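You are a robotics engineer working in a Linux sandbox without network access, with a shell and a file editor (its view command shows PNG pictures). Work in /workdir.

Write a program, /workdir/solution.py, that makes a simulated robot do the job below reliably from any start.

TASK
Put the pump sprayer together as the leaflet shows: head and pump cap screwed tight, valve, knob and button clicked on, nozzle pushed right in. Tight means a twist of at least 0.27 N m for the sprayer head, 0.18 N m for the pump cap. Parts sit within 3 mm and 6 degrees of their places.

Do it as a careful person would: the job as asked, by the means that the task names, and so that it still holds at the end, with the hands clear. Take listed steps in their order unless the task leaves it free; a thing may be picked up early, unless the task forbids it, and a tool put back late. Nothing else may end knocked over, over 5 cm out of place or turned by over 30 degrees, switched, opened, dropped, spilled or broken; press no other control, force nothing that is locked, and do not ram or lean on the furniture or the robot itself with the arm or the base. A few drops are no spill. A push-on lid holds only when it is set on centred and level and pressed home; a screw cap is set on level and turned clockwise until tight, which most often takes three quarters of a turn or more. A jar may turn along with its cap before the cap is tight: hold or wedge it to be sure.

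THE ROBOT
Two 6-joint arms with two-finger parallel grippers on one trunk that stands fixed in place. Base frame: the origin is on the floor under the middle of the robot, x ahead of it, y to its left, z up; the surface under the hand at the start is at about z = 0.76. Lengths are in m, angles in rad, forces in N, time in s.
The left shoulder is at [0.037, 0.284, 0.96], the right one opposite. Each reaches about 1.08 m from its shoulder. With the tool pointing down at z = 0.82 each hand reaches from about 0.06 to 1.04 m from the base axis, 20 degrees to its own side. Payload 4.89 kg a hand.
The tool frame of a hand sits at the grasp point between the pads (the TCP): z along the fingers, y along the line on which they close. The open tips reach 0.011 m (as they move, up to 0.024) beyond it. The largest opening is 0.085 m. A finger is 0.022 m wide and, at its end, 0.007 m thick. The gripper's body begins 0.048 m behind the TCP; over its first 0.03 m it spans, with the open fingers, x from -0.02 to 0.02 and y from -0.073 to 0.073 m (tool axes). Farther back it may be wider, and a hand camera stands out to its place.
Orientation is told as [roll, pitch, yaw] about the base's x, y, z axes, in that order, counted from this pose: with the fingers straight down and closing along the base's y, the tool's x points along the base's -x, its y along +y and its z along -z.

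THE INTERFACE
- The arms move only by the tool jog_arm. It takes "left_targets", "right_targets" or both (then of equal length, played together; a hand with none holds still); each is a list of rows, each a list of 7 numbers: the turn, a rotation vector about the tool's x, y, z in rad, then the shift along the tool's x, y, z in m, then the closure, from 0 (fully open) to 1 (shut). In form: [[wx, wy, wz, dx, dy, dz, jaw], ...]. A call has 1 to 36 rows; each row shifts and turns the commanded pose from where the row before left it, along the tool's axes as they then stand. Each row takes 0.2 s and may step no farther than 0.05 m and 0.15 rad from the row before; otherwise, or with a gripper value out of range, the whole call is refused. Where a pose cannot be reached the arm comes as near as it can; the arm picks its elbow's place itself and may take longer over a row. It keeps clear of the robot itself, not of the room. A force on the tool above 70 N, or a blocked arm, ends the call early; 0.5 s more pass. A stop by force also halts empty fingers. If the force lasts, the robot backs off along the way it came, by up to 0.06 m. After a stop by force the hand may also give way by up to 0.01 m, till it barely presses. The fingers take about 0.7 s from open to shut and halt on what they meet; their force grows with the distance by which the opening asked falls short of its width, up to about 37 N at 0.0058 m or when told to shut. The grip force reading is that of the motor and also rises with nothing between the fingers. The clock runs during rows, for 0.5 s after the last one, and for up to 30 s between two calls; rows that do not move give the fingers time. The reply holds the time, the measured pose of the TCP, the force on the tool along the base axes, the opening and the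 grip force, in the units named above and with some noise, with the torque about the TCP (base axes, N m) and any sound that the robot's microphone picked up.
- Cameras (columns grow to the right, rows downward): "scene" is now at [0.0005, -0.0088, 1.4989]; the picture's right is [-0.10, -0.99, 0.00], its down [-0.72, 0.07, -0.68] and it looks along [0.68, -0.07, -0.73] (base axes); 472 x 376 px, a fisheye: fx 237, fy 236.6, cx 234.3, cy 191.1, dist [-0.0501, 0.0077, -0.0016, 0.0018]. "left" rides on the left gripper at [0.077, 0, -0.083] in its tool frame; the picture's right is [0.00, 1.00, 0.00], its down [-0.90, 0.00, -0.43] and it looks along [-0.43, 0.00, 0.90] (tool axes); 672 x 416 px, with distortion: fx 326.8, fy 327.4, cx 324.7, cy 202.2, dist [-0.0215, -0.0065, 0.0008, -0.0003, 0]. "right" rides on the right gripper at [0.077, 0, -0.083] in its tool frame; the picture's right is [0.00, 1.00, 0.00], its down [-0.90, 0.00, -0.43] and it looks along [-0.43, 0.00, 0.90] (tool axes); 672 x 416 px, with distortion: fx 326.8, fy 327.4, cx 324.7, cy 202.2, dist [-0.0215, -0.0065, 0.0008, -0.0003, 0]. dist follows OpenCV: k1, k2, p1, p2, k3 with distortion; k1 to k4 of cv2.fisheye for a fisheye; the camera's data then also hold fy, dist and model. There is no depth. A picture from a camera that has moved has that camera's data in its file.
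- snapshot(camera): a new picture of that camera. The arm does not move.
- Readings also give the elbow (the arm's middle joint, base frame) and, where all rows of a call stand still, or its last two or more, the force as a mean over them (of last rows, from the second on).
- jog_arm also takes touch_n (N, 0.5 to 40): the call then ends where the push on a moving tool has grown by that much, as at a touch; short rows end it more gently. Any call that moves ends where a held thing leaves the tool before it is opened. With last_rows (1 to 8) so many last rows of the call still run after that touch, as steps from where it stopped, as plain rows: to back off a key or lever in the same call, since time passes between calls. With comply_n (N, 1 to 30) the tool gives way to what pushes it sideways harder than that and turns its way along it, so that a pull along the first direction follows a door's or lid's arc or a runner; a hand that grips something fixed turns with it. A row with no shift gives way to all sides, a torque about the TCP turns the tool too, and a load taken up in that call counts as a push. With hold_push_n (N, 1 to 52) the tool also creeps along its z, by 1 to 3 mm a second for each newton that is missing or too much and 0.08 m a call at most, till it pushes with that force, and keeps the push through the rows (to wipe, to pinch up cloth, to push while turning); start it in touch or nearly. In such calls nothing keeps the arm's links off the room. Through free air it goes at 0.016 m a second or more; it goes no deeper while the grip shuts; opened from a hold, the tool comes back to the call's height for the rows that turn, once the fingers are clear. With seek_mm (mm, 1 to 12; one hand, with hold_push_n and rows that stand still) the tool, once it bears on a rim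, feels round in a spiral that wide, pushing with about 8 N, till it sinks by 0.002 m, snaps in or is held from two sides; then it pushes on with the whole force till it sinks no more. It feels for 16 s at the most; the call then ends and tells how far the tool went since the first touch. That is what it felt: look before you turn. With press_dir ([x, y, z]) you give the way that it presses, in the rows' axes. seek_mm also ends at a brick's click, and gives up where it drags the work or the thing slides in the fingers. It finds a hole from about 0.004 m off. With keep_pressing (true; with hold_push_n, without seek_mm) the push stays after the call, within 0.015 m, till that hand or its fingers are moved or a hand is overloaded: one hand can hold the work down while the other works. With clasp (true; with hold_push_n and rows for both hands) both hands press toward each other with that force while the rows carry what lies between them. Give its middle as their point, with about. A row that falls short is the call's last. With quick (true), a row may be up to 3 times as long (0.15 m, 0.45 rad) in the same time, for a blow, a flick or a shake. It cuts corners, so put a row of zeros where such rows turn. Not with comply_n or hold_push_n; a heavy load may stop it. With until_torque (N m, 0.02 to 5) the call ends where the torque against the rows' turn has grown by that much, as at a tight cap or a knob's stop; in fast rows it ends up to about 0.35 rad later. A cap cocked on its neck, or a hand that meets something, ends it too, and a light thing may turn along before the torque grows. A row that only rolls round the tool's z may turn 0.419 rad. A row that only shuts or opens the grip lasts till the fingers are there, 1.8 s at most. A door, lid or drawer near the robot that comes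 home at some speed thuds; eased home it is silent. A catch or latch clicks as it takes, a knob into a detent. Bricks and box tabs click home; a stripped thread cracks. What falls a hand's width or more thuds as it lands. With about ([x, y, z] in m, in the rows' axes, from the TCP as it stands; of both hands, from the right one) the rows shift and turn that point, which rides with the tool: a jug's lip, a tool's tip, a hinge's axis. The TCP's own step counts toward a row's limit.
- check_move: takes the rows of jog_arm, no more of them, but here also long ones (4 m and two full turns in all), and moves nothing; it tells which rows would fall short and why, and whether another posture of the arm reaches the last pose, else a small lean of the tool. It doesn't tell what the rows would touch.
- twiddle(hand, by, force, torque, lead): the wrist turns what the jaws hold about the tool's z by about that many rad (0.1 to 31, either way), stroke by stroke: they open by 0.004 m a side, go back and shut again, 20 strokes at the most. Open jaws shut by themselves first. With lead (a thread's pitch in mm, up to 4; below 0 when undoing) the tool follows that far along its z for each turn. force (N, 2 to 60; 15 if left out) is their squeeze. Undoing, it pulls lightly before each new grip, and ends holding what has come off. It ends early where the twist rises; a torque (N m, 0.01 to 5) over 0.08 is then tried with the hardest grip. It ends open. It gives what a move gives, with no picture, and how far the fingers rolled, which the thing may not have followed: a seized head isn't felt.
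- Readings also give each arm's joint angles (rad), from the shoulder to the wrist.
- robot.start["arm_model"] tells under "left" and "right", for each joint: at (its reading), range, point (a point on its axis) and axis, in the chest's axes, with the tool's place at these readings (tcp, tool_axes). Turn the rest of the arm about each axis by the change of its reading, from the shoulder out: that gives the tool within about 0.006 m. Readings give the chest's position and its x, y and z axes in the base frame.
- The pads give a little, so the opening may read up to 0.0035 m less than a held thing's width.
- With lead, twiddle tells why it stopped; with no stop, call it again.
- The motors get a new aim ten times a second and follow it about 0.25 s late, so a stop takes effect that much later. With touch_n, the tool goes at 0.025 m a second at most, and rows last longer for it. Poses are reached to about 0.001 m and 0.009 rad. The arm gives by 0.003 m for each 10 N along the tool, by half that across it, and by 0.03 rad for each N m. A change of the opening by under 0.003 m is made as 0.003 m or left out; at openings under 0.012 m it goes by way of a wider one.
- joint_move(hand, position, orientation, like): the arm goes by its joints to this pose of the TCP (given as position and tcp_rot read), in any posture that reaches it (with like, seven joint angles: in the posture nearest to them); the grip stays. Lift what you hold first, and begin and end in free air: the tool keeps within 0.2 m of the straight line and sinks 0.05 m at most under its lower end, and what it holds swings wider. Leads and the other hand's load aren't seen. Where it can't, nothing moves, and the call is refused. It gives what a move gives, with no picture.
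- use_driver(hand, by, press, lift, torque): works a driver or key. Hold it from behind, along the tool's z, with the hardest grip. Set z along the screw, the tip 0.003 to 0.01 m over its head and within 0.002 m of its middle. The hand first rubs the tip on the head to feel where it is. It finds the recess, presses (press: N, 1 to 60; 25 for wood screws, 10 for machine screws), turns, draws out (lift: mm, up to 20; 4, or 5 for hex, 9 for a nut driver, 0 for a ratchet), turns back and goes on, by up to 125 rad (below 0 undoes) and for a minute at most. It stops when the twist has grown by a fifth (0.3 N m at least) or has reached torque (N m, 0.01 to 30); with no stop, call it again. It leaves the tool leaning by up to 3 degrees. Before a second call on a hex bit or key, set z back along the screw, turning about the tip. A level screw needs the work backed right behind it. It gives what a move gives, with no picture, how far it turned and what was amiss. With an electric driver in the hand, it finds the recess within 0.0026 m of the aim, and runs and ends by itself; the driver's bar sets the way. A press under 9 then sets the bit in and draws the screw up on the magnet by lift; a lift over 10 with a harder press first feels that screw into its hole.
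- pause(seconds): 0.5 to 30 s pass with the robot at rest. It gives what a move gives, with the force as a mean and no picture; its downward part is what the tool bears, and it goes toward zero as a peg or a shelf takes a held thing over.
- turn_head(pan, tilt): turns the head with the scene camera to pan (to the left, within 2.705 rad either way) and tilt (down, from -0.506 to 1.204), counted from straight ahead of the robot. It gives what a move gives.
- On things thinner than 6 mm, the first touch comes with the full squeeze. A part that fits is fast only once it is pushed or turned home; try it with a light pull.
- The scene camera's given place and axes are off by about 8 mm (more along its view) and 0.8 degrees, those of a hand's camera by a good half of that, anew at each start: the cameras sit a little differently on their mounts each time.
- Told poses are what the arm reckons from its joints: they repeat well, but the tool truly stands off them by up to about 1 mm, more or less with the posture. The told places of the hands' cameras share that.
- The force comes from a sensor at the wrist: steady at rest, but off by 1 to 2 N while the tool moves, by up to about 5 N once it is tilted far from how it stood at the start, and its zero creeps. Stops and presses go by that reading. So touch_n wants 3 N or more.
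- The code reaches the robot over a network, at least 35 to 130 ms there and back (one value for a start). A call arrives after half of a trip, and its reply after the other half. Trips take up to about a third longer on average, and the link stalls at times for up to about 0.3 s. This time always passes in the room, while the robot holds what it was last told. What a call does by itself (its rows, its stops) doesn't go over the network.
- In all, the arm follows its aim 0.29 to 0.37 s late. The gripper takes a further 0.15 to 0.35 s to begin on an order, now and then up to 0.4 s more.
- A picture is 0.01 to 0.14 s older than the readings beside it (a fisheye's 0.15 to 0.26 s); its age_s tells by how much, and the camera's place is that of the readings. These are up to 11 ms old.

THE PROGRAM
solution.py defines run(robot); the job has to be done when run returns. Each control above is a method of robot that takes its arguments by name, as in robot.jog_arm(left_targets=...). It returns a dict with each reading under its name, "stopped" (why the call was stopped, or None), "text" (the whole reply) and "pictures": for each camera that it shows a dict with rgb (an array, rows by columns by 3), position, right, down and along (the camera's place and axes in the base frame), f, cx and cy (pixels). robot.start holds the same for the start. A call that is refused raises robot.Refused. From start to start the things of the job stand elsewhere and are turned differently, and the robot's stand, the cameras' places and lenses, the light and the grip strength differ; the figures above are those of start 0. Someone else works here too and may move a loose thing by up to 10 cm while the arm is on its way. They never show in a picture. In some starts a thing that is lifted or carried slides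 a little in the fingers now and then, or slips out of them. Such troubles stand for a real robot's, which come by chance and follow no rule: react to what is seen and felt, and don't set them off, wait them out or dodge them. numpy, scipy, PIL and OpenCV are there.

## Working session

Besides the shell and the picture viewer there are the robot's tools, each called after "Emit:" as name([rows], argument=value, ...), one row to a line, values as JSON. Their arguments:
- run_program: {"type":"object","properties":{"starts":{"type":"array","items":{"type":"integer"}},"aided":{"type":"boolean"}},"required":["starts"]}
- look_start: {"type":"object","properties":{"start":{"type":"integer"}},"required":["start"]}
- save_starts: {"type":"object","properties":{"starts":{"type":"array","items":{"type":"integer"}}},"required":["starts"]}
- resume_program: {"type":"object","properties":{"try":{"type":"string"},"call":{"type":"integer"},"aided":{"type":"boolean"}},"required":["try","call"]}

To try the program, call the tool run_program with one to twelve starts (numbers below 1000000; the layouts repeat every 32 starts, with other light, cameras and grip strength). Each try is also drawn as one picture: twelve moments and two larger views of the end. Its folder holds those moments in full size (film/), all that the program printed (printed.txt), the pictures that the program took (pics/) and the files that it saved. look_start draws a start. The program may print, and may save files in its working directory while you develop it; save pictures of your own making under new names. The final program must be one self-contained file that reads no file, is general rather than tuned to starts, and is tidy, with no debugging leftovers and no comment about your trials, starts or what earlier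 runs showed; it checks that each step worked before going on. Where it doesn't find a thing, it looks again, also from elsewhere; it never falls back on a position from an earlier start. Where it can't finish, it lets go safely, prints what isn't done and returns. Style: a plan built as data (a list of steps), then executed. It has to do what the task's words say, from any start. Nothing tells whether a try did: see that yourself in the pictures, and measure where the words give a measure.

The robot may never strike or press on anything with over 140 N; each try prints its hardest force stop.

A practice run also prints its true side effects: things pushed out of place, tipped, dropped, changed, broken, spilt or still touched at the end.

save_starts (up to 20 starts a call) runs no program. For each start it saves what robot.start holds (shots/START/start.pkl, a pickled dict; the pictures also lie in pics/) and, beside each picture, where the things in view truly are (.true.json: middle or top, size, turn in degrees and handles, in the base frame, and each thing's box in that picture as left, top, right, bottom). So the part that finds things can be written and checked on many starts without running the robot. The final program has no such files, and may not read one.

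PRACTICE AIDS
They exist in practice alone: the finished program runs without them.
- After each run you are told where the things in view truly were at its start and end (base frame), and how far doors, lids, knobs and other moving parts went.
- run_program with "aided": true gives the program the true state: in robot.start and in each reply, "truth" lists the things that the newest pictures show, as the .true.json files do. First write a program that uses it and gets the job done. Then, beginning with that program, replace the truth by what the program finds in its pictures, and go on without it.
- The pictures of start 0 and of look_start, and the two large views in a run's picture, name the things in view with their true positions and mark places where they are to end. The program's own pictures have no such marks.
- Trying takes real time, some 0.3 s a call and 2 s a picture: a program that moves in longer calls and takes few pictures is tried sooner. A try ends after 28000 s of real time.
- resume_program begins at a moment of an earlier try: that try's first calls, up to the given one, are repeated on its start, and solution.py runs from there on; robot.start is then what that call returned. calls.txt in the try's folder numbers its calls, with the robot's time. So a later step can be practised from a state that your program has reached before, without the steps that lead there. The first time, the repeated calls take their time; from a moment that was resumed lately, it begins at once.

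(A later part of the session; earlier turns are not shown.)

```bash
cd /workdir && cat src/a_geom.py src/b_models.py
```

```text
import functools
import itertools
import math
from dataclasses import dataclass, field

import cv2
import numpy as np
from scipy.linalg import block_diag
from scipy.spatial.transform import Rotation

MM = 0.001
QUARTER = math.pi / 2
X, Y, Z = np.eye(3)
HANDS = ('left', 'right')


# ---------------------------------------------------------------- frames

def unit(v):
    return v / np.maximum(np.linalg.norm(v, axis=-1, keepdims=True), 1e-12)


def turn(vector):
    """The rotation matrix of a rotation vector."""
    return cv2.Rodrigues(np.asarray(vector, float))[0]


def turn_of(matrix):
    """The rotation vector of a rotation matrix."""
    return Rotation.from_matrix(matrix).as_rotvec()


def frame(rotation=None, origin=(0, 0, 0)):
    pose = np.eye(4)
    if rotation is not None:
        pose[:3, :3] = rotation
    pose[:3, 3] = origin
    return pose


def inverse(pose):
    return frame(pose[:3, :3].T, -pose[:3, :3].T @ pose[:3, 3])


def apply(pose, points):
    return np.asarray(points) @ pose[:3, :3].T + pose[:3, 3]


def shifted(pose, by):
    return frame(pose[:3, :3], pose[:3, 3] + by)


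def nudged(pose, step):
    """The pose turned about its origin by step[:3] and shifted by step[3:], in the outer axes."""
    return frame(turn(step[:3]) @ pose[:3, :3], pose[:3, 3] + step[3:])


def difference(a, b):
    """The step with which nudged() takes b to a."""
    return np.r_[turn_of(a[:3, :3] @ b[:3, :3].T), a[:3, 3] - b[:3, 3]]


def swing(a, b):
    """The least rotation that takes direction a to direction b."""
    axis = np.cross(a, b)
    return turn(unit(axis) * math.atan2(np.linalg.norm(axis), a @ b))


# ---------------------------------------------------------------- shapes

@dataclass
class Solid:
    """A box (half sizes x, y, z) or a cone along its z (lower radius, upper radius, half height).

    A marked solid is only a line to be seen: it hides nothing and is in nobody's way.
    """
    is_box: bool
    pose: np.ndarray
    size: tuple
    marked: bool = False


def box(x, y, z, at=np.eye(4), marked=False):
    """A box from its three spans in mm."""
    spans = np.array([x, y, z]) * MM
    return [Solid(True, at @ frame(origin=spans.mean(1)), np.abs(spans[:, 1] - spans[:, 0]) / 2, marked)]


def beam(start, end, radius):
    """A round bar between two points."""
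    way = end - start
    return [Solid(False, frame(swing(Z, unit(way + 1e-9)), start + way / 2), (radius, radius, np.linalg.norm(way) / 2))]


def lathe(*profile, at=np.eye(4)):
    """A turned body from its outline, given as (height, radius) in mm."""
    outline = np.array(profile) * MM
    return [Solid(False, at @ frame(origin=Z * (a[0] + b[0]) / 2), (a[1], b[1], (b[0] - a[0]) / 2))
            for a, b in zip(outline, outline[1:]) if b[0] > a[0]]


def hole(height, radius, at=np.eye(4)):
    """The mouth of a bore: a disc whose rim shows as an edge inside the outline."""
    return [Solid(False, at @ frame(origin=Z * height * MM), (radius * MM, radius * MM, 1e-5), True)]


def place(x=0, y=0, z=0, rotation=(0, 0, 0)):
    return frame(turn(rotation), np.array([x, y, z]) * MM)


class Shape:
    """A union of solids that rays can be cast at and distances be measured to."""

    def __init__(self, solids):
        self.solids = solids
        self.is_box = np.array([s.is_box for s in solids], bool)
        self.marked = np.array([s.marked for s in solids], bool)
        self.size = np.array([s.size for s in solids], float).reshape(-1, 3)
        poses = np.array([s.pose for s in solids]).reshape(-1, 4, 4)
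        self.axes, self.centre = poses[:, :3, :3], poses[:, :3, 3]
        widest = self.size[:, :2].max(1)
        self.bound = np.where(self.is_box, np.linalg.norm(self.size, axis=1), np.hypot(widest, self.size[:, 2]))
        half = np.where(self.is_box[:, None], self.size, np.c_[widest, widest, self.size[:, 2]])
        self.extent = np.einsum('nij,nj->ni', np.abs(self.axes), half)
        self._creases = {}

    def at(self, pose):
        return [Solid(s.is_box, pose @ s.pose, s.size, s.marked) for s in self.solids]

    def local(self, index, vectors):
        return np.einsum('nij,ni->nj', self.axes[index], vectors)

    def outer(self, index, vectors):
        return np.einsum('nij,nj->ni', self.axes[index], vectors)

    def cast(self, eye, rays, shrink=0.0):
        """How far each unit ray goes before it meets the shape (inf if it misses)."""
        to = self.centre - eye
        along = rays @ to.T
        ray, index = np.nonzero((np.sum(to * to, 1) - along ** 2 < self.bound ** 2)
                                & (along > -self.bound) & ~self.marked)
        start, way = self.local(index, -to[index]), self.local(index, rays[ray])
        way = np.where(np.abs(way) < 1e-9, 1e-9, way)
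        size, is_box = self.size[index] - shrink, self.is_box[index]
        half = np.where(is_box[:, None], size, np.c_[np.ones((len(size), 2)), self.size[index, 2]])
        a, b = (-half - start) / way, (half - start) / way
        enter, leave = np.minimum(a, b).max(1), np.maximum(a, b).min(1)
        slope = (size[:, 1] - size[:, 0]) / (2 * half[:, 2])
        radius = size[:, :2].mean(1) + slope * start[:, 2]
        growth = slope * way[:, 2]
        qa = way[:, 0] ** 2 + way[:, 1] ** 2 - growth ** 2
        qa = np.where(np.abs(qa) < 1e-12, 1e-12, qa)
        qb = start[:, 0] * way[:, 0] + start[:, 1] * way[:, 1] - radius * growth
        square = qb ** 2 - qa * (start[:, 0] ** 2 + start[:, 1] ** 2 - radius ** 2)
        root = np.sqrt(np.maximum(square, 0))
        first, second = (-qb - root) / qa, (-qb + root) / qa
        first = np.where((qa < 0) & (growth < 0), -np.inf, first)
        second = np.where((qa < 0) & (growth > 0), np.inf, second)
        enter = np.where(is_box, enter, np.maximum(enter, first))
        leave = np.where(is_box, leave, np.minimum(leave, second))
        met = (enter < leave) & (leave > 0) & (is_box | (square > 0))
        reach = np.full(len(rays), np.inf)
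        np.minimum.at(reach, ray[met], enter[met])
        return reach

    def distance(self, points, most=0.05):
        """The signed distance of each point from the shape, cut off at `most`."""
        gap = np.full(len(points), most)
        near = np.nonzero(np.all((self.centre + self.extent + most > points.min(0))
                                 & (self.centre - self.extent - most < points.max(0)), 1) & ~self.marked)[0]
        inside = np.ones((len(points), len(near)), bool)
        for k in range(3):
            inside &= np.abs(points[:, k, None] - self.centre[near, k]) < self.extent[near, k] + most
        point, index = np.nonzero(inside)
        index = near[index]
        p, size = self.local(index, points[point] - self.centre[index]), self.size[index]
        over = np.abs(p) - size
        cone = ~self.is_box[index]
        slope = (size[cone, 1] - size[cone, 0]) / (2 * size[cone, 2])
        radius = size[cone, :2].mean(1) + slope * np.clip(p[cone, 2], -size[cone, 2], size[cone, 2])
        over[cone, 0] = (np.hypot(p[cone, 0], p[cone, 1]) - radius) / np.hypot(1, slope)
        over[cone, 1] = -1
        np.minimum.at(gap, point, np.linalg.norm(np.maximum(over, 0), axis=1) + np.minimum(over.max(1), 0))
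        return gap

    def surface(self, index, spots):
        """Points from their solids' own coordinates: -1..1 on a box; cosine, sine, -1..1 on a cone."""
        size = self.size[index]
        radius = size[:, :2].mean(1) + spots[:, 2] * (size[:, 1] - size[:, 0]) / 2
        scale = np.where(self.is_box[index, None], size, np.c_[radius, radius, size[:, 2]])
        return self.centre[index] + self.outer(index, spots * scale)

    def creases(self, spacing):
        """Spots along the boxes' edges and the cones' rims: (solid, spot, tangent)."""
        if spacing not in self._creases:
            rows = []
            for i, solid in enumerate(self.solids):
                if solid.is_box:
                    for k in range(3):
                        for s in spread(2 * solid.size[k] / spacing, 60) if solid.size[k] else ():
                            rows += [(i, *np.roll((s, a, b), k), *np.eye(3)[k]) for a in (-1, 1) for b in (-1, 1)
                                     if not solid.marked or np.roll((s, a, b), k)[2] > 0]
                    continue
                for end in (1,) if solid.marked else (-1, 1):
                    for a in math.pi * spread(max(12, 2 * math.pi * solid.size[end > 0] / spacing), 80):
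                        rows.append((i, math.cos(a), math.sin(a), end, -math.sin(a), math.cos(a), 0))
            rows = np.array(rows)
            self._creases[spacing] = rows[:, 0].astype(int), rows[:, 1:4], rows[:, 4:]
        return self._creases[spacing]

    def skin(self, spacing):
        """Points spread over the solids' surfaces."""
        rows = []
        for i in np.nonzero(~self.marked)[0]:
            steps = [np.linspace(-1, 1, 1 + math.ceil(2 * half / spacing)) for half in self.size[i]]
            if self.is_box[i]:
                rows += [(i, *spot) for spot in itertools.product(*steps) if max(np.abs(spot)) == 1]
            else:
                around = math.pi * spread(max(8, 2 * math.pi * max(self.size[i, :2]) / spacing), 48)
                rows += [(i, math.cos(a), math.sin(a), h) for a in around for h in steps[2]]
        rows = np.array(rows)
        return self.surface(rows[:, 0].astype(int), rows[:, 1:])

    def limbs(self, eye, spacing):
        """Spots along the lines where the cones curve away from the eye: (solid, spot, tangent)."""
        rows = []
        for i in np.nonzero(~self.is_box & ~self.marked)[0]:
            (low, high, half), e = self.size[i], (eye - self.centre[i]) @ self.axes[i]
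            slope = (high - low) / (2 * half)
            cosine = ((low + high) / 2 + slope * e[2]) / max(math.hypot(e[0], e[1]), 1e-9)
            if abs(cosine) < 1:
                for a in math.atan2(e[1], e[0]) + np.array([-1, 1]) * math.acos(cosine):
                    c, s = math.cos(a), math.sin(a)
                    rows += [(i, c, s, h, slope * c, slope * s, 1) for h in spread(2 * half / spacing, 60)]
        rows = np.array(rows).reshape(-1, 7)
        return rows[:, 0].astype(int), rows[:, 1:4], unit(rows[:, 4:])


def spread(count, most):
    """About `count` values, evenly spread within -1..1."""
    count = int(np.clip(round(count), 1, most))
    return (np.arange(count) + 0.5) * 2 / count - 1


def scattered(points, count):
    """So many of the points, as far from each other as can be."""
    chosen, gaps = [0], np.full(len(points), np.inf)
    while len(chosen) < count:
        gaps = np.minimum(gaps, np.sum((points - points[chosen[-1]]) ** 2, 1))
        chosen.append(int(gaps.argmax()))
    return points[chosen]
from a_geom import *


# ---------------------------------------------------------------- the things, measured in mm

def sides(make):
    """What `make` gives for both signs."""
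    return make(-1) + make(1)


# The work board: origin in the middle of its top, x away from the robot, y along it.
BOARD_HEIGHT = 0.768
TANK_PLACE, POST_PLACE = place(45.3), place(56, -210.4)
ROD_PLACE, NOZZLE_PLACE = place(60.2, 310), place(-51.3, 276, 18.1, (-QUARTER, 0, 0))
GANTRY, VALVE_BLOCK = place(60.1, 200), place(-49.8, 149.9)
BOARD = Shape(
    box((-125, 125), (-380, 380), (0, 0), marked=True)
    + lathe((0, 24.3), (50, 24.3), at=POST_PLACE)
    + sides(lambda s: box((s * 52.8, s * 60.8), (-42, 42), (0, 12.3), TANK_PLACE)
            + box((-42, 42), (s * 52.8, s * 60.8), (0, 12.3), TANK_PLACE)
            + box((-19.8, 19.8), (s * 32.1, s * 39.9), (0, 95.5), GANTRY))
    + box((-19.8, 19.8), (-39.9, 39.9), (95.5, 105.4), GANTRY) + hole(105.4, 12.8, GANTRY)
    + lathe((0, 13.7), (10.3, 13.7), at=GANTRY)
    + box((-13.5, 13.5), (-13.5, 13.5), (0, 12.1), VALVE_BLOCK) + hole(12.1, 4.5, VALVE_BLOCK)
    + box((-19.3, 19.3), (-19.3, 19.3), (0, 22.3), ROD_PLACE) + hole(22.3, 10.3, ROD_PLACE)
    + [solid for y in (279.8, 302.8)
       for solid in box((-18, 18), (-3, 3), (0, 10), place(-49.8, y))
       + sides(lambda s: box((s * 9.7, s * 18), (-3, 3), (10, 17.5), place(-49.8, y)))])

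# What carries the parts, and what the arms keep away from, in the board's frame.
GROUND = Shape(box((-125, 125), (-380, 380), (-20, 0)) + box((-150, 560), (-600, 600), (-60, -8)))
ROOM = Shape(box((143, 515), (-130, 155), (-8, 17))          # tray
             + box((130, 143), (-130, -120), (-8, 17))
             + box((380, 520), (10, 140), (0, 260))          # spray bottle
             + box((430, 600), (220, 440), (0, 320))         # vase
             + box((490, 700), (-900, 700), (-100, 1500))    # curtain
             + box((-70, 700), (600, 1000), (-700, 1500)))   # wardrobe

# The leaflet's easel: origin in the middle of its front foot.
LEAFLET = Shape(box((0, 3), (-210, 210), (0, 292), place(rotation=(0, 0.436, 0))))
EASEL = Shape(box((0, 60), (-215, 215), (0, 297), place(-2, rotation=(0, 0.436, 0))))

BOSS = place(-40)
TANK = Shape(box((-51.3, 51.3), (-51.3, 51.3), (0, 5.2))
             + lathe((5.2, 50.2), (95.5, 50.2), (98.6, 49.6), (114, 24.7), (145.4, 24.7)) + hole(145.4, 21.2)
             + lathe((100, 7.9), (117.4, 7.9), at=BOSS) + hole(117.4, 4.2, BOSS))

# A part's z is the axis on which it is put on, and points out of its seat.
SPOUT, PIN = place(z=28.9, rotation=(-QUARTER, 0, 0)), place(y=-55.1)
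VALVE = Shape(lathe((-8.2, 3.2), (-7.2, 4), (0, 4), (0, 7.9), (10.8, 7.9), (12.8, 6.1)))
HEAD = Shape(lathe((0, 29.3), (15.8, 29.3), (15.8, 26.8), (39.2, 26.8), (39.2, 16.5), (50.5, 16.5)) + hole(50.5, 12.3)
             + lathe((20, 8.7), (55.7, 8.7), at=SPOUT) + hole(55.7, 5, SPOUT)
             + box((-9.5, 9.5), (-79.7, -20), (20.5, 36.6)) + box((-8.8, 8.8), (-79.7, -62.9), (-41.2, 20.5))
             + lathe((36.6, 2.8), (45, 2.8), at=PIN))
BARREL = Shape(lathe((-178.2, 5.8), (-169.7, 5.8), (-169.7, 3.1), (-108.5, 3.1), (-108.5, 3.8), (-99, 12.1),
                     (-9.5, 12.1), (-9.5, 16), (0, 16)) + hole(0, 12.2))
ROD = Shape(lathe((0, 9.5), (8, 9.5), (8, 3.9), (135, 3.9)))
CAP = Shape(lathe((0, 21.3), (23.8, 21.3)) + hole(23.8, 4.2))
KNOB = Shape(lathe((0, 8.5), (10.5, 8.5), (10.5, 13.3), (15.1, 21), (25, 21), (30, 15.2)))
BUTTON = Shape(lathe((0, 9.5), (13.2, 9.5), (14.7, 6)))
NOZZLE = Shape(lathe((-25.9, 3.8), (-24.9, 4.8), (0, 4.8), (0, 8), (29.7, 8), (39, 2.9)))


# ---------------------------------------------------------------- the gripper, in the tool's frame

FULL_GAP = 0.085
CAMERA = frame(np.array([[0, -0.9027, -0.4303], [1, 0, 0], [0, -0.4303, 0.9027]]), (0.077, 0, -0.083))
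PAD_LENGTH, PAD_WIDTH = 37.5 * MM, 22 * MM


def tip_of(gap):
    """How far the finger tips reach beyond the tool's origin: they swing on links."""
    return math.sqrt((57.5 * MM) ** 2 - (gap / 2 - 5.7 * MM) ** 2) - 33.5 * MM


def link(start, end, width, thickness):
    """A flat link between two (y, z) points."""
    angle = math.atan2(end[0] - start[0], end[1] - start[1])
    return box((-width / 2, width / 2), (-thickness / 2, thickness / 2), (-5, math.dist(start, end) + 5),
               place(0, *start, (-angle, 0, 0)))


@functools.cache
def gripper(gap_mm):
    """The shapes of the fingers and of the rest of the hand, at this opening."""
    half, tip = gap_mm / 2, tip_of(gap_mm * MM) / MM
    fingers = sides(lambda s: box((-11, 11), (s * half, s * (half + 7.5)), (tip - 37.5, tip))
                    + box((-11, 11), (s * (half + 7.5), s * (half + 13.5)), (tip - 37.5, tip - 5.5)))
    elbow = (56 + half * 0.15, -66 - half * 0.48)
    rest = sides(lambda s: box((-15, 15), (s * half, s * (half + 30)), (tip - 54, tip - 41))
                 + link((s * 13.2, -77.5), (s * (half + 7.5), tip - 44.5), 39, 12)
                 + link((s * elbow[0], elbow[1]), (s * (half + 24), tip - 49), 30, 14)
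                 + link((s * 30, -84), (s * elbow[0], elbow[1]), 20, 14))
    rest += (box((-19, 19), (-24, 24), (-102, -49)) + box((-19, 19), (-40, 40), (-102, -66))
             + lathe((-205, 38), (-101, 38)) + box((-57, -35), (-16, 16), (-122, -82))
             + box((-21, 21), (-19, 19), (-26, -2), CAMERA) + box((35, 72), (-10, 10), (-126, -103)))
    return Shape(fingers), Shape(rest)


@functools.cache
def hand_points(gap_mm):
    """Points on the hand, and the berth that each needs."""
    fingers, rest = gripper(gap_mm)
    near, far = fingers.skin(5.6 * MM), rest.skin(14 * MM)
    near, far = near[fingers.distance(near) > -1e-4], far[rest.distance(far) > -1e-3]
    far = far[np.unique(np.round(far / (9 * MM)), axis=0, return_index=True)[1]]
    return np.vstack([near, far]), np.r_[np.zeros(len(near)), np.where(far[:, 2] > -0.06, 3 * MM, 6 * MM)]
```

```bash
cd /workdir && cat src/c_view.py
```

```text
from b_models import *


# ---------------------------------------------------------------- pictures

FAR = 9.0


@dataclass
class Body:
    """A thing and where it is: in the base frame, or in the tool frame of the hand that holds it."""
    shape: Shape
    pose: np.ndarray
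    colour: str = None
    hand: str = None

    def seen(self, view):
        """Its pose in the base frame when the picture was taken."""
        return view.tools[self.hand] @ self.pose if self.hand else self.pose


@dataclass
class Camera:
    """What has been learnt of a hand's camera: how it sits on its mount, and how it shows the board's colour."""
    mount: np.ndarray = field(default_factory=lambda: np.zeros(6))
    board_tint: np.ndarray = None


class View:
    """A picture of a hand's camera, with the robot's state at that time."""

    def __init__(self, picture, hand, camera, tools, robot_solids):
        self.hand, self.camera, self.tools = hand, camera, tools
        self.robot_solids = [s for s in robot_solids if np.linalg.norm(s.pose[:3, 3] - picture['position']) > 0.02]
        self.rgb = picture['rgb'].astype(np.float32)
        self.focal = np.array([picture['f'], picture['fy']])
        self.middle = np.array([picture['cx'], picture['cy']])
        self.dist = np.asarray(picture['dist'], float)
        axes = np.column_stack([picture[k] for k in ('right', 'down', 'along')])
        self.told = frame(Rotation.from_matrix(axes).as_matrix(), picture['position'])
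        self.offset = np.zeros(3)
        self.maps = {}

    @property
    def pose(self):
        return shifted(self.told @ nudged(np.eye(4), self.camera.mount), self.offset)

    def pixels(self, points):
        """Where points, given in the camera's axes, lie in the picture."""
        k1, k2, p1, p2, k3 = self.dist
        x, y = np.clip(points[:, :2] / np.maximum(points[:, 2:], 1e-4), -1.6, 1.6).T
        r = x * x + y * y
        radial = 1 + r * (k1 + r * (k2 + r * k3))
        bent = np.c_[x * radial + 2 * p1 * x * y + p2 * (r + 2 * x * x),
                     y * radial + p1 * (r + 2 * y * y) + 2 * p2 * x * y]
        return bent * self.focal + self.middle

    def project(self, points):
        points = np.asarray(points)
        return self.pixels(apply(inverse(self.pose), points.reshape(-1, 3))).reshape(*points.shape[:-1], 2)

    def covers(self, pixels, margin=0):
        return np.all((pixels > margin) & (pixels < np.array(self.rgb.shape[1::-1]) - 1 - margin), axis=-1)

    def hiders(self, bodies):
        """All that may stand between the camera and a thing."""
        return Shape(self.robot_solids + [solid for body in bodies for solid in body.shape.at(body.seen(self))])

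    def sees(self, points, hiders, short=2 * MM):
        eye = self.pose[:3, 3]
        free = hiders.cast(eye, unit(points - eye)) > np.linalg.norm(points - eye, axis=1) - short
        return free & self.covers(self.project(points), 3)

    def depths(self, bodies, step):
        """How far the known things are, at every step-th pixel."""
        grid = np.stack(np.meshgrid(*(np.arange(0.0, n, step) for n in self.rgb.shape[1::-1])), -1)
        lens = np.c_[np.diag(self.focal), self.middle]
        flat = cv2.undistortPoints(grid.reshape(-1, 1, 2), np.vstack([lens, Z]), self.dist)[:, 0]
        rays = unit(np.c_[flat, np.ones(len(flat))]) @ self.pose[:3, :3].T
        reach = np.minimum(self.hiders(bodies).cast(self.pose[:3, 3], rays, -1.5 * MM), FAR)
        return reach.reshape(grid.shape[:2]).astype(np.float32)

    def tint(self):
        """For each pixel: the logarithms of red over green, of blue over green, and of the brightness."""
        if 'tint' not in self.maps:
            r, g, b = np.moveaxis(np.log(cv2.GaussianBlur(self.rgb, (0, 0), 0.8) + 6), 2, 0)
            self.maps['tint'] = np.dstack([r - g, b - g, (r + g + b) / 3])
        return self.maps['tint']

    def likeness(self, colour):
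        """For each pixel, from 0 to 1, how much it looks like that colour."""
        if colour not in self.maps:
            margins = COLOURS[colour](*np.moveaxis(self.tint() - self.camera.board_tint, 2, 0))
            self.maps[colour] = np.clip(0.5 + np.min(margins, axis=0), 0, 1).astype(np.float32)
        return self.maps[colour]


# Each colour's bounds on the tint, counted from the board's: all are positive where it shows.
COLOURS = {
    'red': lambda red, blue, light: [3 * (red - 0.75), 3 * (blue + 0.8)],
    'yellow': lambda red, blue, light: [3 * (-0.68 - blue), 4 * (0.85 - red)],
    'blue': lambda red, blue, light: [5 * (blue - 0.26), 5 * (0.08 - red)],
    'grey': lambda red, blue, light: [12 * (red - 0.07), 8 * (0.36 - red), 14 * (blue + 0.02), 8 * (0.27 - blue),
                                      3 * (light + 0.75)],
    'black': lambda red, blue, light: [np.maximum(np.minimum(12 * (red - 0.06), 14 * (blue + 0.02)), 3 * (-1.2 - light)),
                                       5 * (0.42 - red), 5 * (0.32 - blue), 1.5 * (0.15 - light)],
}


def sample(image, pixels):
    flat = pixels.reshape(len(pixels), -1, 2).astype(np.float32)
    values = cv2.remap(image, flat[..., 0], flat[..., 1], cv2.INTER_LINEAR, borderMode=cv2.BORDER_REPLICATE)
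    return values.reshape(pixels.shape[:-1] + image.shape[2:])


# ---------------------------------------------------------------- fitting shapes to the edges in pictures

def outline(view, body, hiders):
    """The visible points of a body's outline: in its own frame, in the picture, and their outward normals there."""
    shape, pose, camera = body.shape, body.seen(view), view.pose
    to_camera, eye = inverse(camera) @ pose, apply(inverse(pose), camera[:3, 3])
    spacing = 4 * MM if shape.bound.max() > 0.04 and np.linalg.norm(eye) > 0.25 else 1.5 * MM
    index, spots, tangents = (np.concatenate(a) for a in zip(shape.creases(spacing), shape.limbs(eye, spacing)))
    points = shape.surface(index, spots)
    depth = np.linalg.norm(points - eye, axis=1)
    rays = (points - eye) / depth[:, None]
    across = np.cross(rays, shape.outer(index, tangents))
    keep = view.covers(view.pixels(apply(to_camera, points)), 5) & (np.linalg.norm(across, axis=1) > 0.25)
    keep[keep] = shape.cast(eye, rays[keep], 0.12 * MM) > depth[keep] - 0.2 * MM
    index, points, depth, rays, across = (a[keep] for a in (index, points, depth, rays, unit(across) / view.focal[0]))
    plus, minus = (shape.cast(eye, unit(rays + s * across)) > depth + 12 * MM for s in (0.6, -0.6))
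    across[minus] *= -1
    inner = shape.marked[index]
    keep = (plus != minus) | inner
    for s in (-3, 0, 3):
        beside = unit(rays[keep] + s * across[keep]) @ pose[:3, :3].T
        keep[keep] = hiders.cast(camera[:3, 3], beside, 0.3 * MM) > depth[keep] - MM
    points, rays, across = points[keep], rays[keep], across[keep] * depth[keep, None]
    pixels = view.pixels(apply(to_camera, points))
    along = unit(view.pixels(apply(to_camera, points + np.cross(rays, across))) - pixels)
    normals = np.c_[-along[:, 1], along[:, 0]]
    normals *= np.sign(np.sum(normals * (view.pixels(apply(to_camera, points + across)) - pixels), 1))[:, None]
    return points, pixels, normals, inner[keep]


def find_edges(view, colour, pixels, normals, inner, reach):
    """How far along its normal each point's edge lies in the picture, and how sure that is (0 to 1)."""
    steps = np.arange(-reach - 3, reach + 3.01, 0.5)
    line = pixels[:, None] + steps[:, None] * normals[:, None]
    along = np.c_[-normals[:, 1], normals[:, 0]][:, None]
    profile = sum(sample(view.rgb, line + s * along) for s in (-1, 0, 1)) / 3
    slope = np.linalg.norm(profile[:, 7:-3] - profile[:, 3:-7], axis=2)
    sure = np.clip((slope - 4) / 25, 0, 1)
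    if colour:
        like = sample(view.likeness(colour), line)
        sure *= np.where(inner[:, None], 0.7, np.clip(0.25 + 1.5 * (like[:, :-10] - like[:, 10:]), 0.02, 1))
    steps, rows = steps[5:-5], np.arange(len(pixels))
    worth, expected = sure * slope ** 0.3, np.zeros(len(pixels))
    if reach > 4:
        shifts = np.array(list(itertools.product(np.arange(-reach, reach + 1), repeat=2)))
        shifts = shifts[np.linalg.norm(shifts, axis=1) <= reach]
        votes = worth[rows, np.round((shifts @ normals.T - steps[0]) * 2).astype(int)].sum(1)
        expected = normals @ shifts[np.argmax(votes * (1 - 0.1 * np.linalg.norm(shifts, axis=1) / reach))]
    peaks = (slope[:, 1:-1] >= slope[:, :-2]) & (slope[:, 1:-1] > slope[:, 2:])
    worth = peaks * worth[:, 1:-1] * np.exp(-0.5 * ((steps[1:-1] - expected[:, None]) / (1 + 0.3 * reach)) ** 2)
    best = worth.argmax(1) + 1
    before, top, after = (slope[rows, best + k] for k in (-1, 0, 1))
    offsets = steps[best] + 0.25 * (before - after) / np.minimum(before - 2 * top + after, -1e-6)
    return np.clip(offsets, -reach - 1, reach + 1), sure[rows, best] * (worth.max(1) > 0)


@dataclass
class Match:
    """How well a body fits the pictures: the number of outline points in view, and the share that lie on edges."""
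    count: int = 0
    hits: float = 0.0

    @property
    def share(self):
        return self.hits / (self.count + 5)


def fit(views, free, others, reaches, slack=0.1 * MM, calibrate=False, focus=None):
    """Move the free bodies until their outlines lie on the pictures' edges, and tell how well each does.

    `free` lists (body, spread): how far it may be off, as three turns and three shifts or as their covariance.
    Each picture may stand off its told place by about `slack`; with `calibrate` the cameras' mounts are fitted too.
    Edges count the less, the farther they are from the point `focus`.
    """
    bodies = [body for body, _ in free]
    cameras = list({view.hand: view.camera for view in views}.items()) if calibrate else []
    first_view, first_mount = 6 * len(free), 6 * len(free) + 3 * len(views)
    spreads = [s for _, s in free] + [[slack] * 3] * len(views) + [[0.008] * 3 + [0.005] * 3] * len(cameras)
    prior = np.linalg.inv(block_diag(*[s if np.ndim(s) == 2 else np.diag(np.square(s)) for s in spreads]))
    starts = [body.pose for body in bodies]
    for reach in reaches:
        slopes, offsets, weights, cares, owners = [], [], [], [], []
        for (v, view), (b, body) in itertools.product(enumerate(views), enumerate(bodies)):
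            riding = body.hand == view.hand
            kept, view.offset = view.offset, view.offset * (not riding)
            hiders = view.hiders([other for other in (*bodies, *others) if other is not body])
            points, pixels, normals, inner = outline(view, body, hiders)
            camera, view.offset = view.pose, kept
            if len(points) < 6:
                continue
            offset, sure = find_edges(view, body.colour, pixels, normals, inner, reach)
            local = apply(inverse(camera) @ body.seen(view), points)
            pull = np.column_stack([np.sum((view.pixels(local + 1e-5 * axis) - pixels) * normals, 1) * 1e5
                                    for axis in (X, Y, Z)])
            outer = pull @ camera[:3, :3].T
            own = outer @ view.tools[body.hand][:3, :3] if body.hand else outer
            slope = np.zeros((len(points), len(prior)))
            slope[:, 6 * b:6 * b + 6] = np.c_[np.cross(points @ body.pose[:3, :3].T, own), own]
            slope[:, first_view + 3 * v:first_view + 3 * v + 3] = -outer * (not riding)
            for c, (hand, _) in enumerate(cameras):
                if hand == view.hand:
                    slope[:, first_mount + 6 * c:first_mount + 6 * c + 6] = -np.c_[np.cross(local, pull), pull]
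            if focus is not None:
                slope_weight = 1 / (1 + np.sum((apply(body.seen(view), points) - focus) ** 2, 1) / 0.035 ** 2)
            cares.append(slope_weight if focus is not None else np.ones(len(sure)))
            slopes.append(slope), offsets.append(offset), weights.append(sure), owners.append(np.full(len(sure), b))
        if not slopes:
            return [Match() for _ in bodies]
        slope, offset, sure, care, owner = (np.concatenate(a) for a in (slopes, offsets, weights, cares, owners))
        state = np.concatenate([difference(body.pose, start) for body, start in zip(bodies, starts)]
                               + [view.offset for view in views] + [camera.mount for _, camera in cameras])
        step = np.zeros(len(prior))
        for scale in np.geomspace(1.5 * reach, max(0.9, 0.3 * reach), 6):
            weight = care * sure / (1 + ((offset - slope @ step) / scale) ** 2) ** 2
            step = np.linalg.solve((slope.T * weight) @ slope + prior, (slope.T * weight) @ offset - prior @ state)
        for b, body in enumerate(bodies):
            body.pose = nudged(body.pose, step[6 * b:6 * b + 6])
        for v, view in enumerate(views):
            view.offset = view.offset + step[first_view + 3 * v:first_view + 3 * v + 3]
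        for c, (_, camera) in enumerate(cameras):
            camera.mount = camera.mount + step[first_mount + 6 * c:first_mount + 6 * c + 6]
    hits = np.minimum(1, 2.5 * sure) * np.exp(-0.5 * ((offset - slope @ step) / 0.9) ** 2)
    return [Match(int(np.sum(owner == b)), float(hits[owner == b].sum())) for b in range(len(bodies))]


# ---------------------------------------------------------------- searching for a part

def colour_cloud(views, colour, others, low, high, cell):
    """For each cell of a box in space, how much the pictures that see it agree that it has the colour."""
    axes = [np.arange(a, b, cell) for a, b in zip(low, high)]
    grid = np.stack(np.meshgrid(*axes, indexing='ij'), -1).reshape(len(axes[0]), -1, 3)
    total, count = np.zeros((2, *grid.shape[:2]), np.float32)
    for view in views:
        pixels = view.project(grid)
        depth, like = sample(view.depths(others, 4), pixels / 4), sample(view.likeness(colour), pixels)
        seen = view.covers(pixels) & (depth > np.linalg.norm(grid - view.pose[:3, 3], axis=2))
        trust = seen * np.where((depth < FAR - 1) & (like > 0.3), 0.15, 1)  # the colour may be of a known thing behind
        total += trust * like
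        count += trust
    agreed = total / np.maximum(count, 1)
    return (agreed ** 2 * count / (count + 0.15 * len(views))).reshape([len(axis) for axis in axes])


def guesses(cloud, low, cell, shape, rests, random):
    """Poses in which a shape fills the cloud and has none of it round it, the best first.

    `rests` are the heights on which its lowest point may lie.
    """
    skin = scattered(shape.skin(cell), 200)
    near = (skin[:, None] + random.normal(0, 1.5 * cell, (len(skin), 60, 3))).reshape(-1, 3)
    gap = shape.distance(near)
    inside = scattered(near[gap < -0.4 * cell], 100)
    probes = np.vstack([inside, scattered(near[(gap > cell) & (gap < 2 * cell)], 100)])
    weights = np.repeat([1, -0.7], 100) / 100

    def worth(turns, origins):
        flat = 0
        for k, size in enumerate(cloud.shape):
            along = (turns[:, k] @ probes.T + origins[:, k, None] - low[k]) / cell + 0.5
            flat = flat * size + np.clip(along.astype(np.int32), 0, size - 1)
        return cloud.ravel()[flat] @ weights

    chance = np.maximum(cloud - cv2.blur(cloud, (11, 11)).reshape(cloud.shape), 1e-4).ravel() ** 3
    cells = np.column_stack(np.unravel_index(random.choice(len(chance), 40000, p=chance / chance.sum()), cloud.shape))
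    turns = Rotation.random(len(cells), rng=random).as_matrix()
    lowest = (turns[:, 2] @ skin.T).min(1)
    origins = low + cells * cell - np.einsum('nij,nj->ni', turns, random.choice(inside, len(cells)))
    origins[:, 2] = random.choice(rests, len(cells)) - lowest
    scores, middle, size = worth(turns, origins), skin.mean(0), np.linalg.norm(skin - skin.mean(0), axis=1).max()
    keep = np.argsort(-scores)[:400]
    turns, origins, scores = turns[keep], origins[keep], scores[keep]
    for stride in np.geomspace(2.5 * cell, 0.3 * cell, 90):
        tried = Rotation.from_rotvec(random.normal(0, stride / size, (len(keep), 3))).as_matrix() @ turns
        moved = origins + (turns - tried) @ middle + random.normal(0, stride / 2, origins.shape)
        new = np.where((tried[:, 2] @ skin.T).min(1) + moved[:, 2] > min(rests) - cell, worth(tried, moved), -1)
        better = new > scores
        turns[better], origins[better], scores[better] = tried[better], moved[better], new[better]
    best = np.argsort(-scores)
    return [frame(turns[i], origins[i]) for i in best if scores[i] > max(0.12, 0.6 * scores[best[0]])]


def apart(shape, a, b):
    """How far two poses of a shape are from each other: the most by which the ends of its solids differ."""
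    ends = np.vstack([shape.centre + s * shape.axes[:, :, 2] * shape.size[:, 2:] for s in (-1, 1)])
    return np.linalg.norm(apply(a, ends) - apply(b, ends), axis=1).max()


def search(views, shape, colour, others, low, high, rests, random):
    """Look for a part anywhere in a box: the best fitting body and its match, or None."""
    extent = np.ptp(shape.skin(5 * MM), axis=0).max()
    cell = np.clip(extent / 10, 2.5 * MM, 4 * MM)
    low, high = np.r_[low, min(rests) - cell], np.r_[high, max(rests) + min(extent, 0.1) + 3 * cell]
    tried = []
    for pose in guesses(colour_cloud(views, colour, others, low, high, cell), low, cell, shape, rests, random):
        for turned in variants(shape, pose):
            if len(tried) < 10 and all(apart(shape, turned, other) > 0.12 * extent for other in tried):
                tried.append(turned)
    return best_fit(views, shape, colour, others, tried)


def variants(shape, pose):
    """The pose and others about the same middle that look alike: end for end or, for a stubby part, at rest."""
    skin, axis = shape.skin(5 * MM), pose[:3, 2]
    middle, goals = (skin.min(0) + skin.max(0)) / 2, [axis, -axis]
    if np.ptp(skin, axis=0).max() < 0.05:
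        goals = [Z, -Z, axis] + [turn(Z * k * math.pi / 3) @ unit(axis * (1, 1, 0) + 1e-6 * X) for k in range(6)]
    turns = [swing(axis, unit(goal + 1e-6)) @ pose[:3, :3] for goal in goals]
    return [frame(axes, apply(pose, middle) - axes @ middle) for axes in turns]


def best_fit(views, shape, colour, others, tried):
    """The best fitting body from these first poses, with its match; a part is rather upright than upside down."""
    found = [(Body(shape, pose, colour), None) for pose in tried]
    for reaches, keep in (((6, 4, 3), 3), ((8, 4, 4, 3, 2, 2), 1)):
        found = [(body, fit(views, [(body, [0.5] * 3 + [0.02] * 3)], others, reaches, 0.01 * MM)[0]) for body, _ in found]
        found = sorted(found, key=lambda pair: -pair[1].share - 0.015 * pair[0].pose[2, 2])[:keep]
    return found[0] if found else (None, Match())
```

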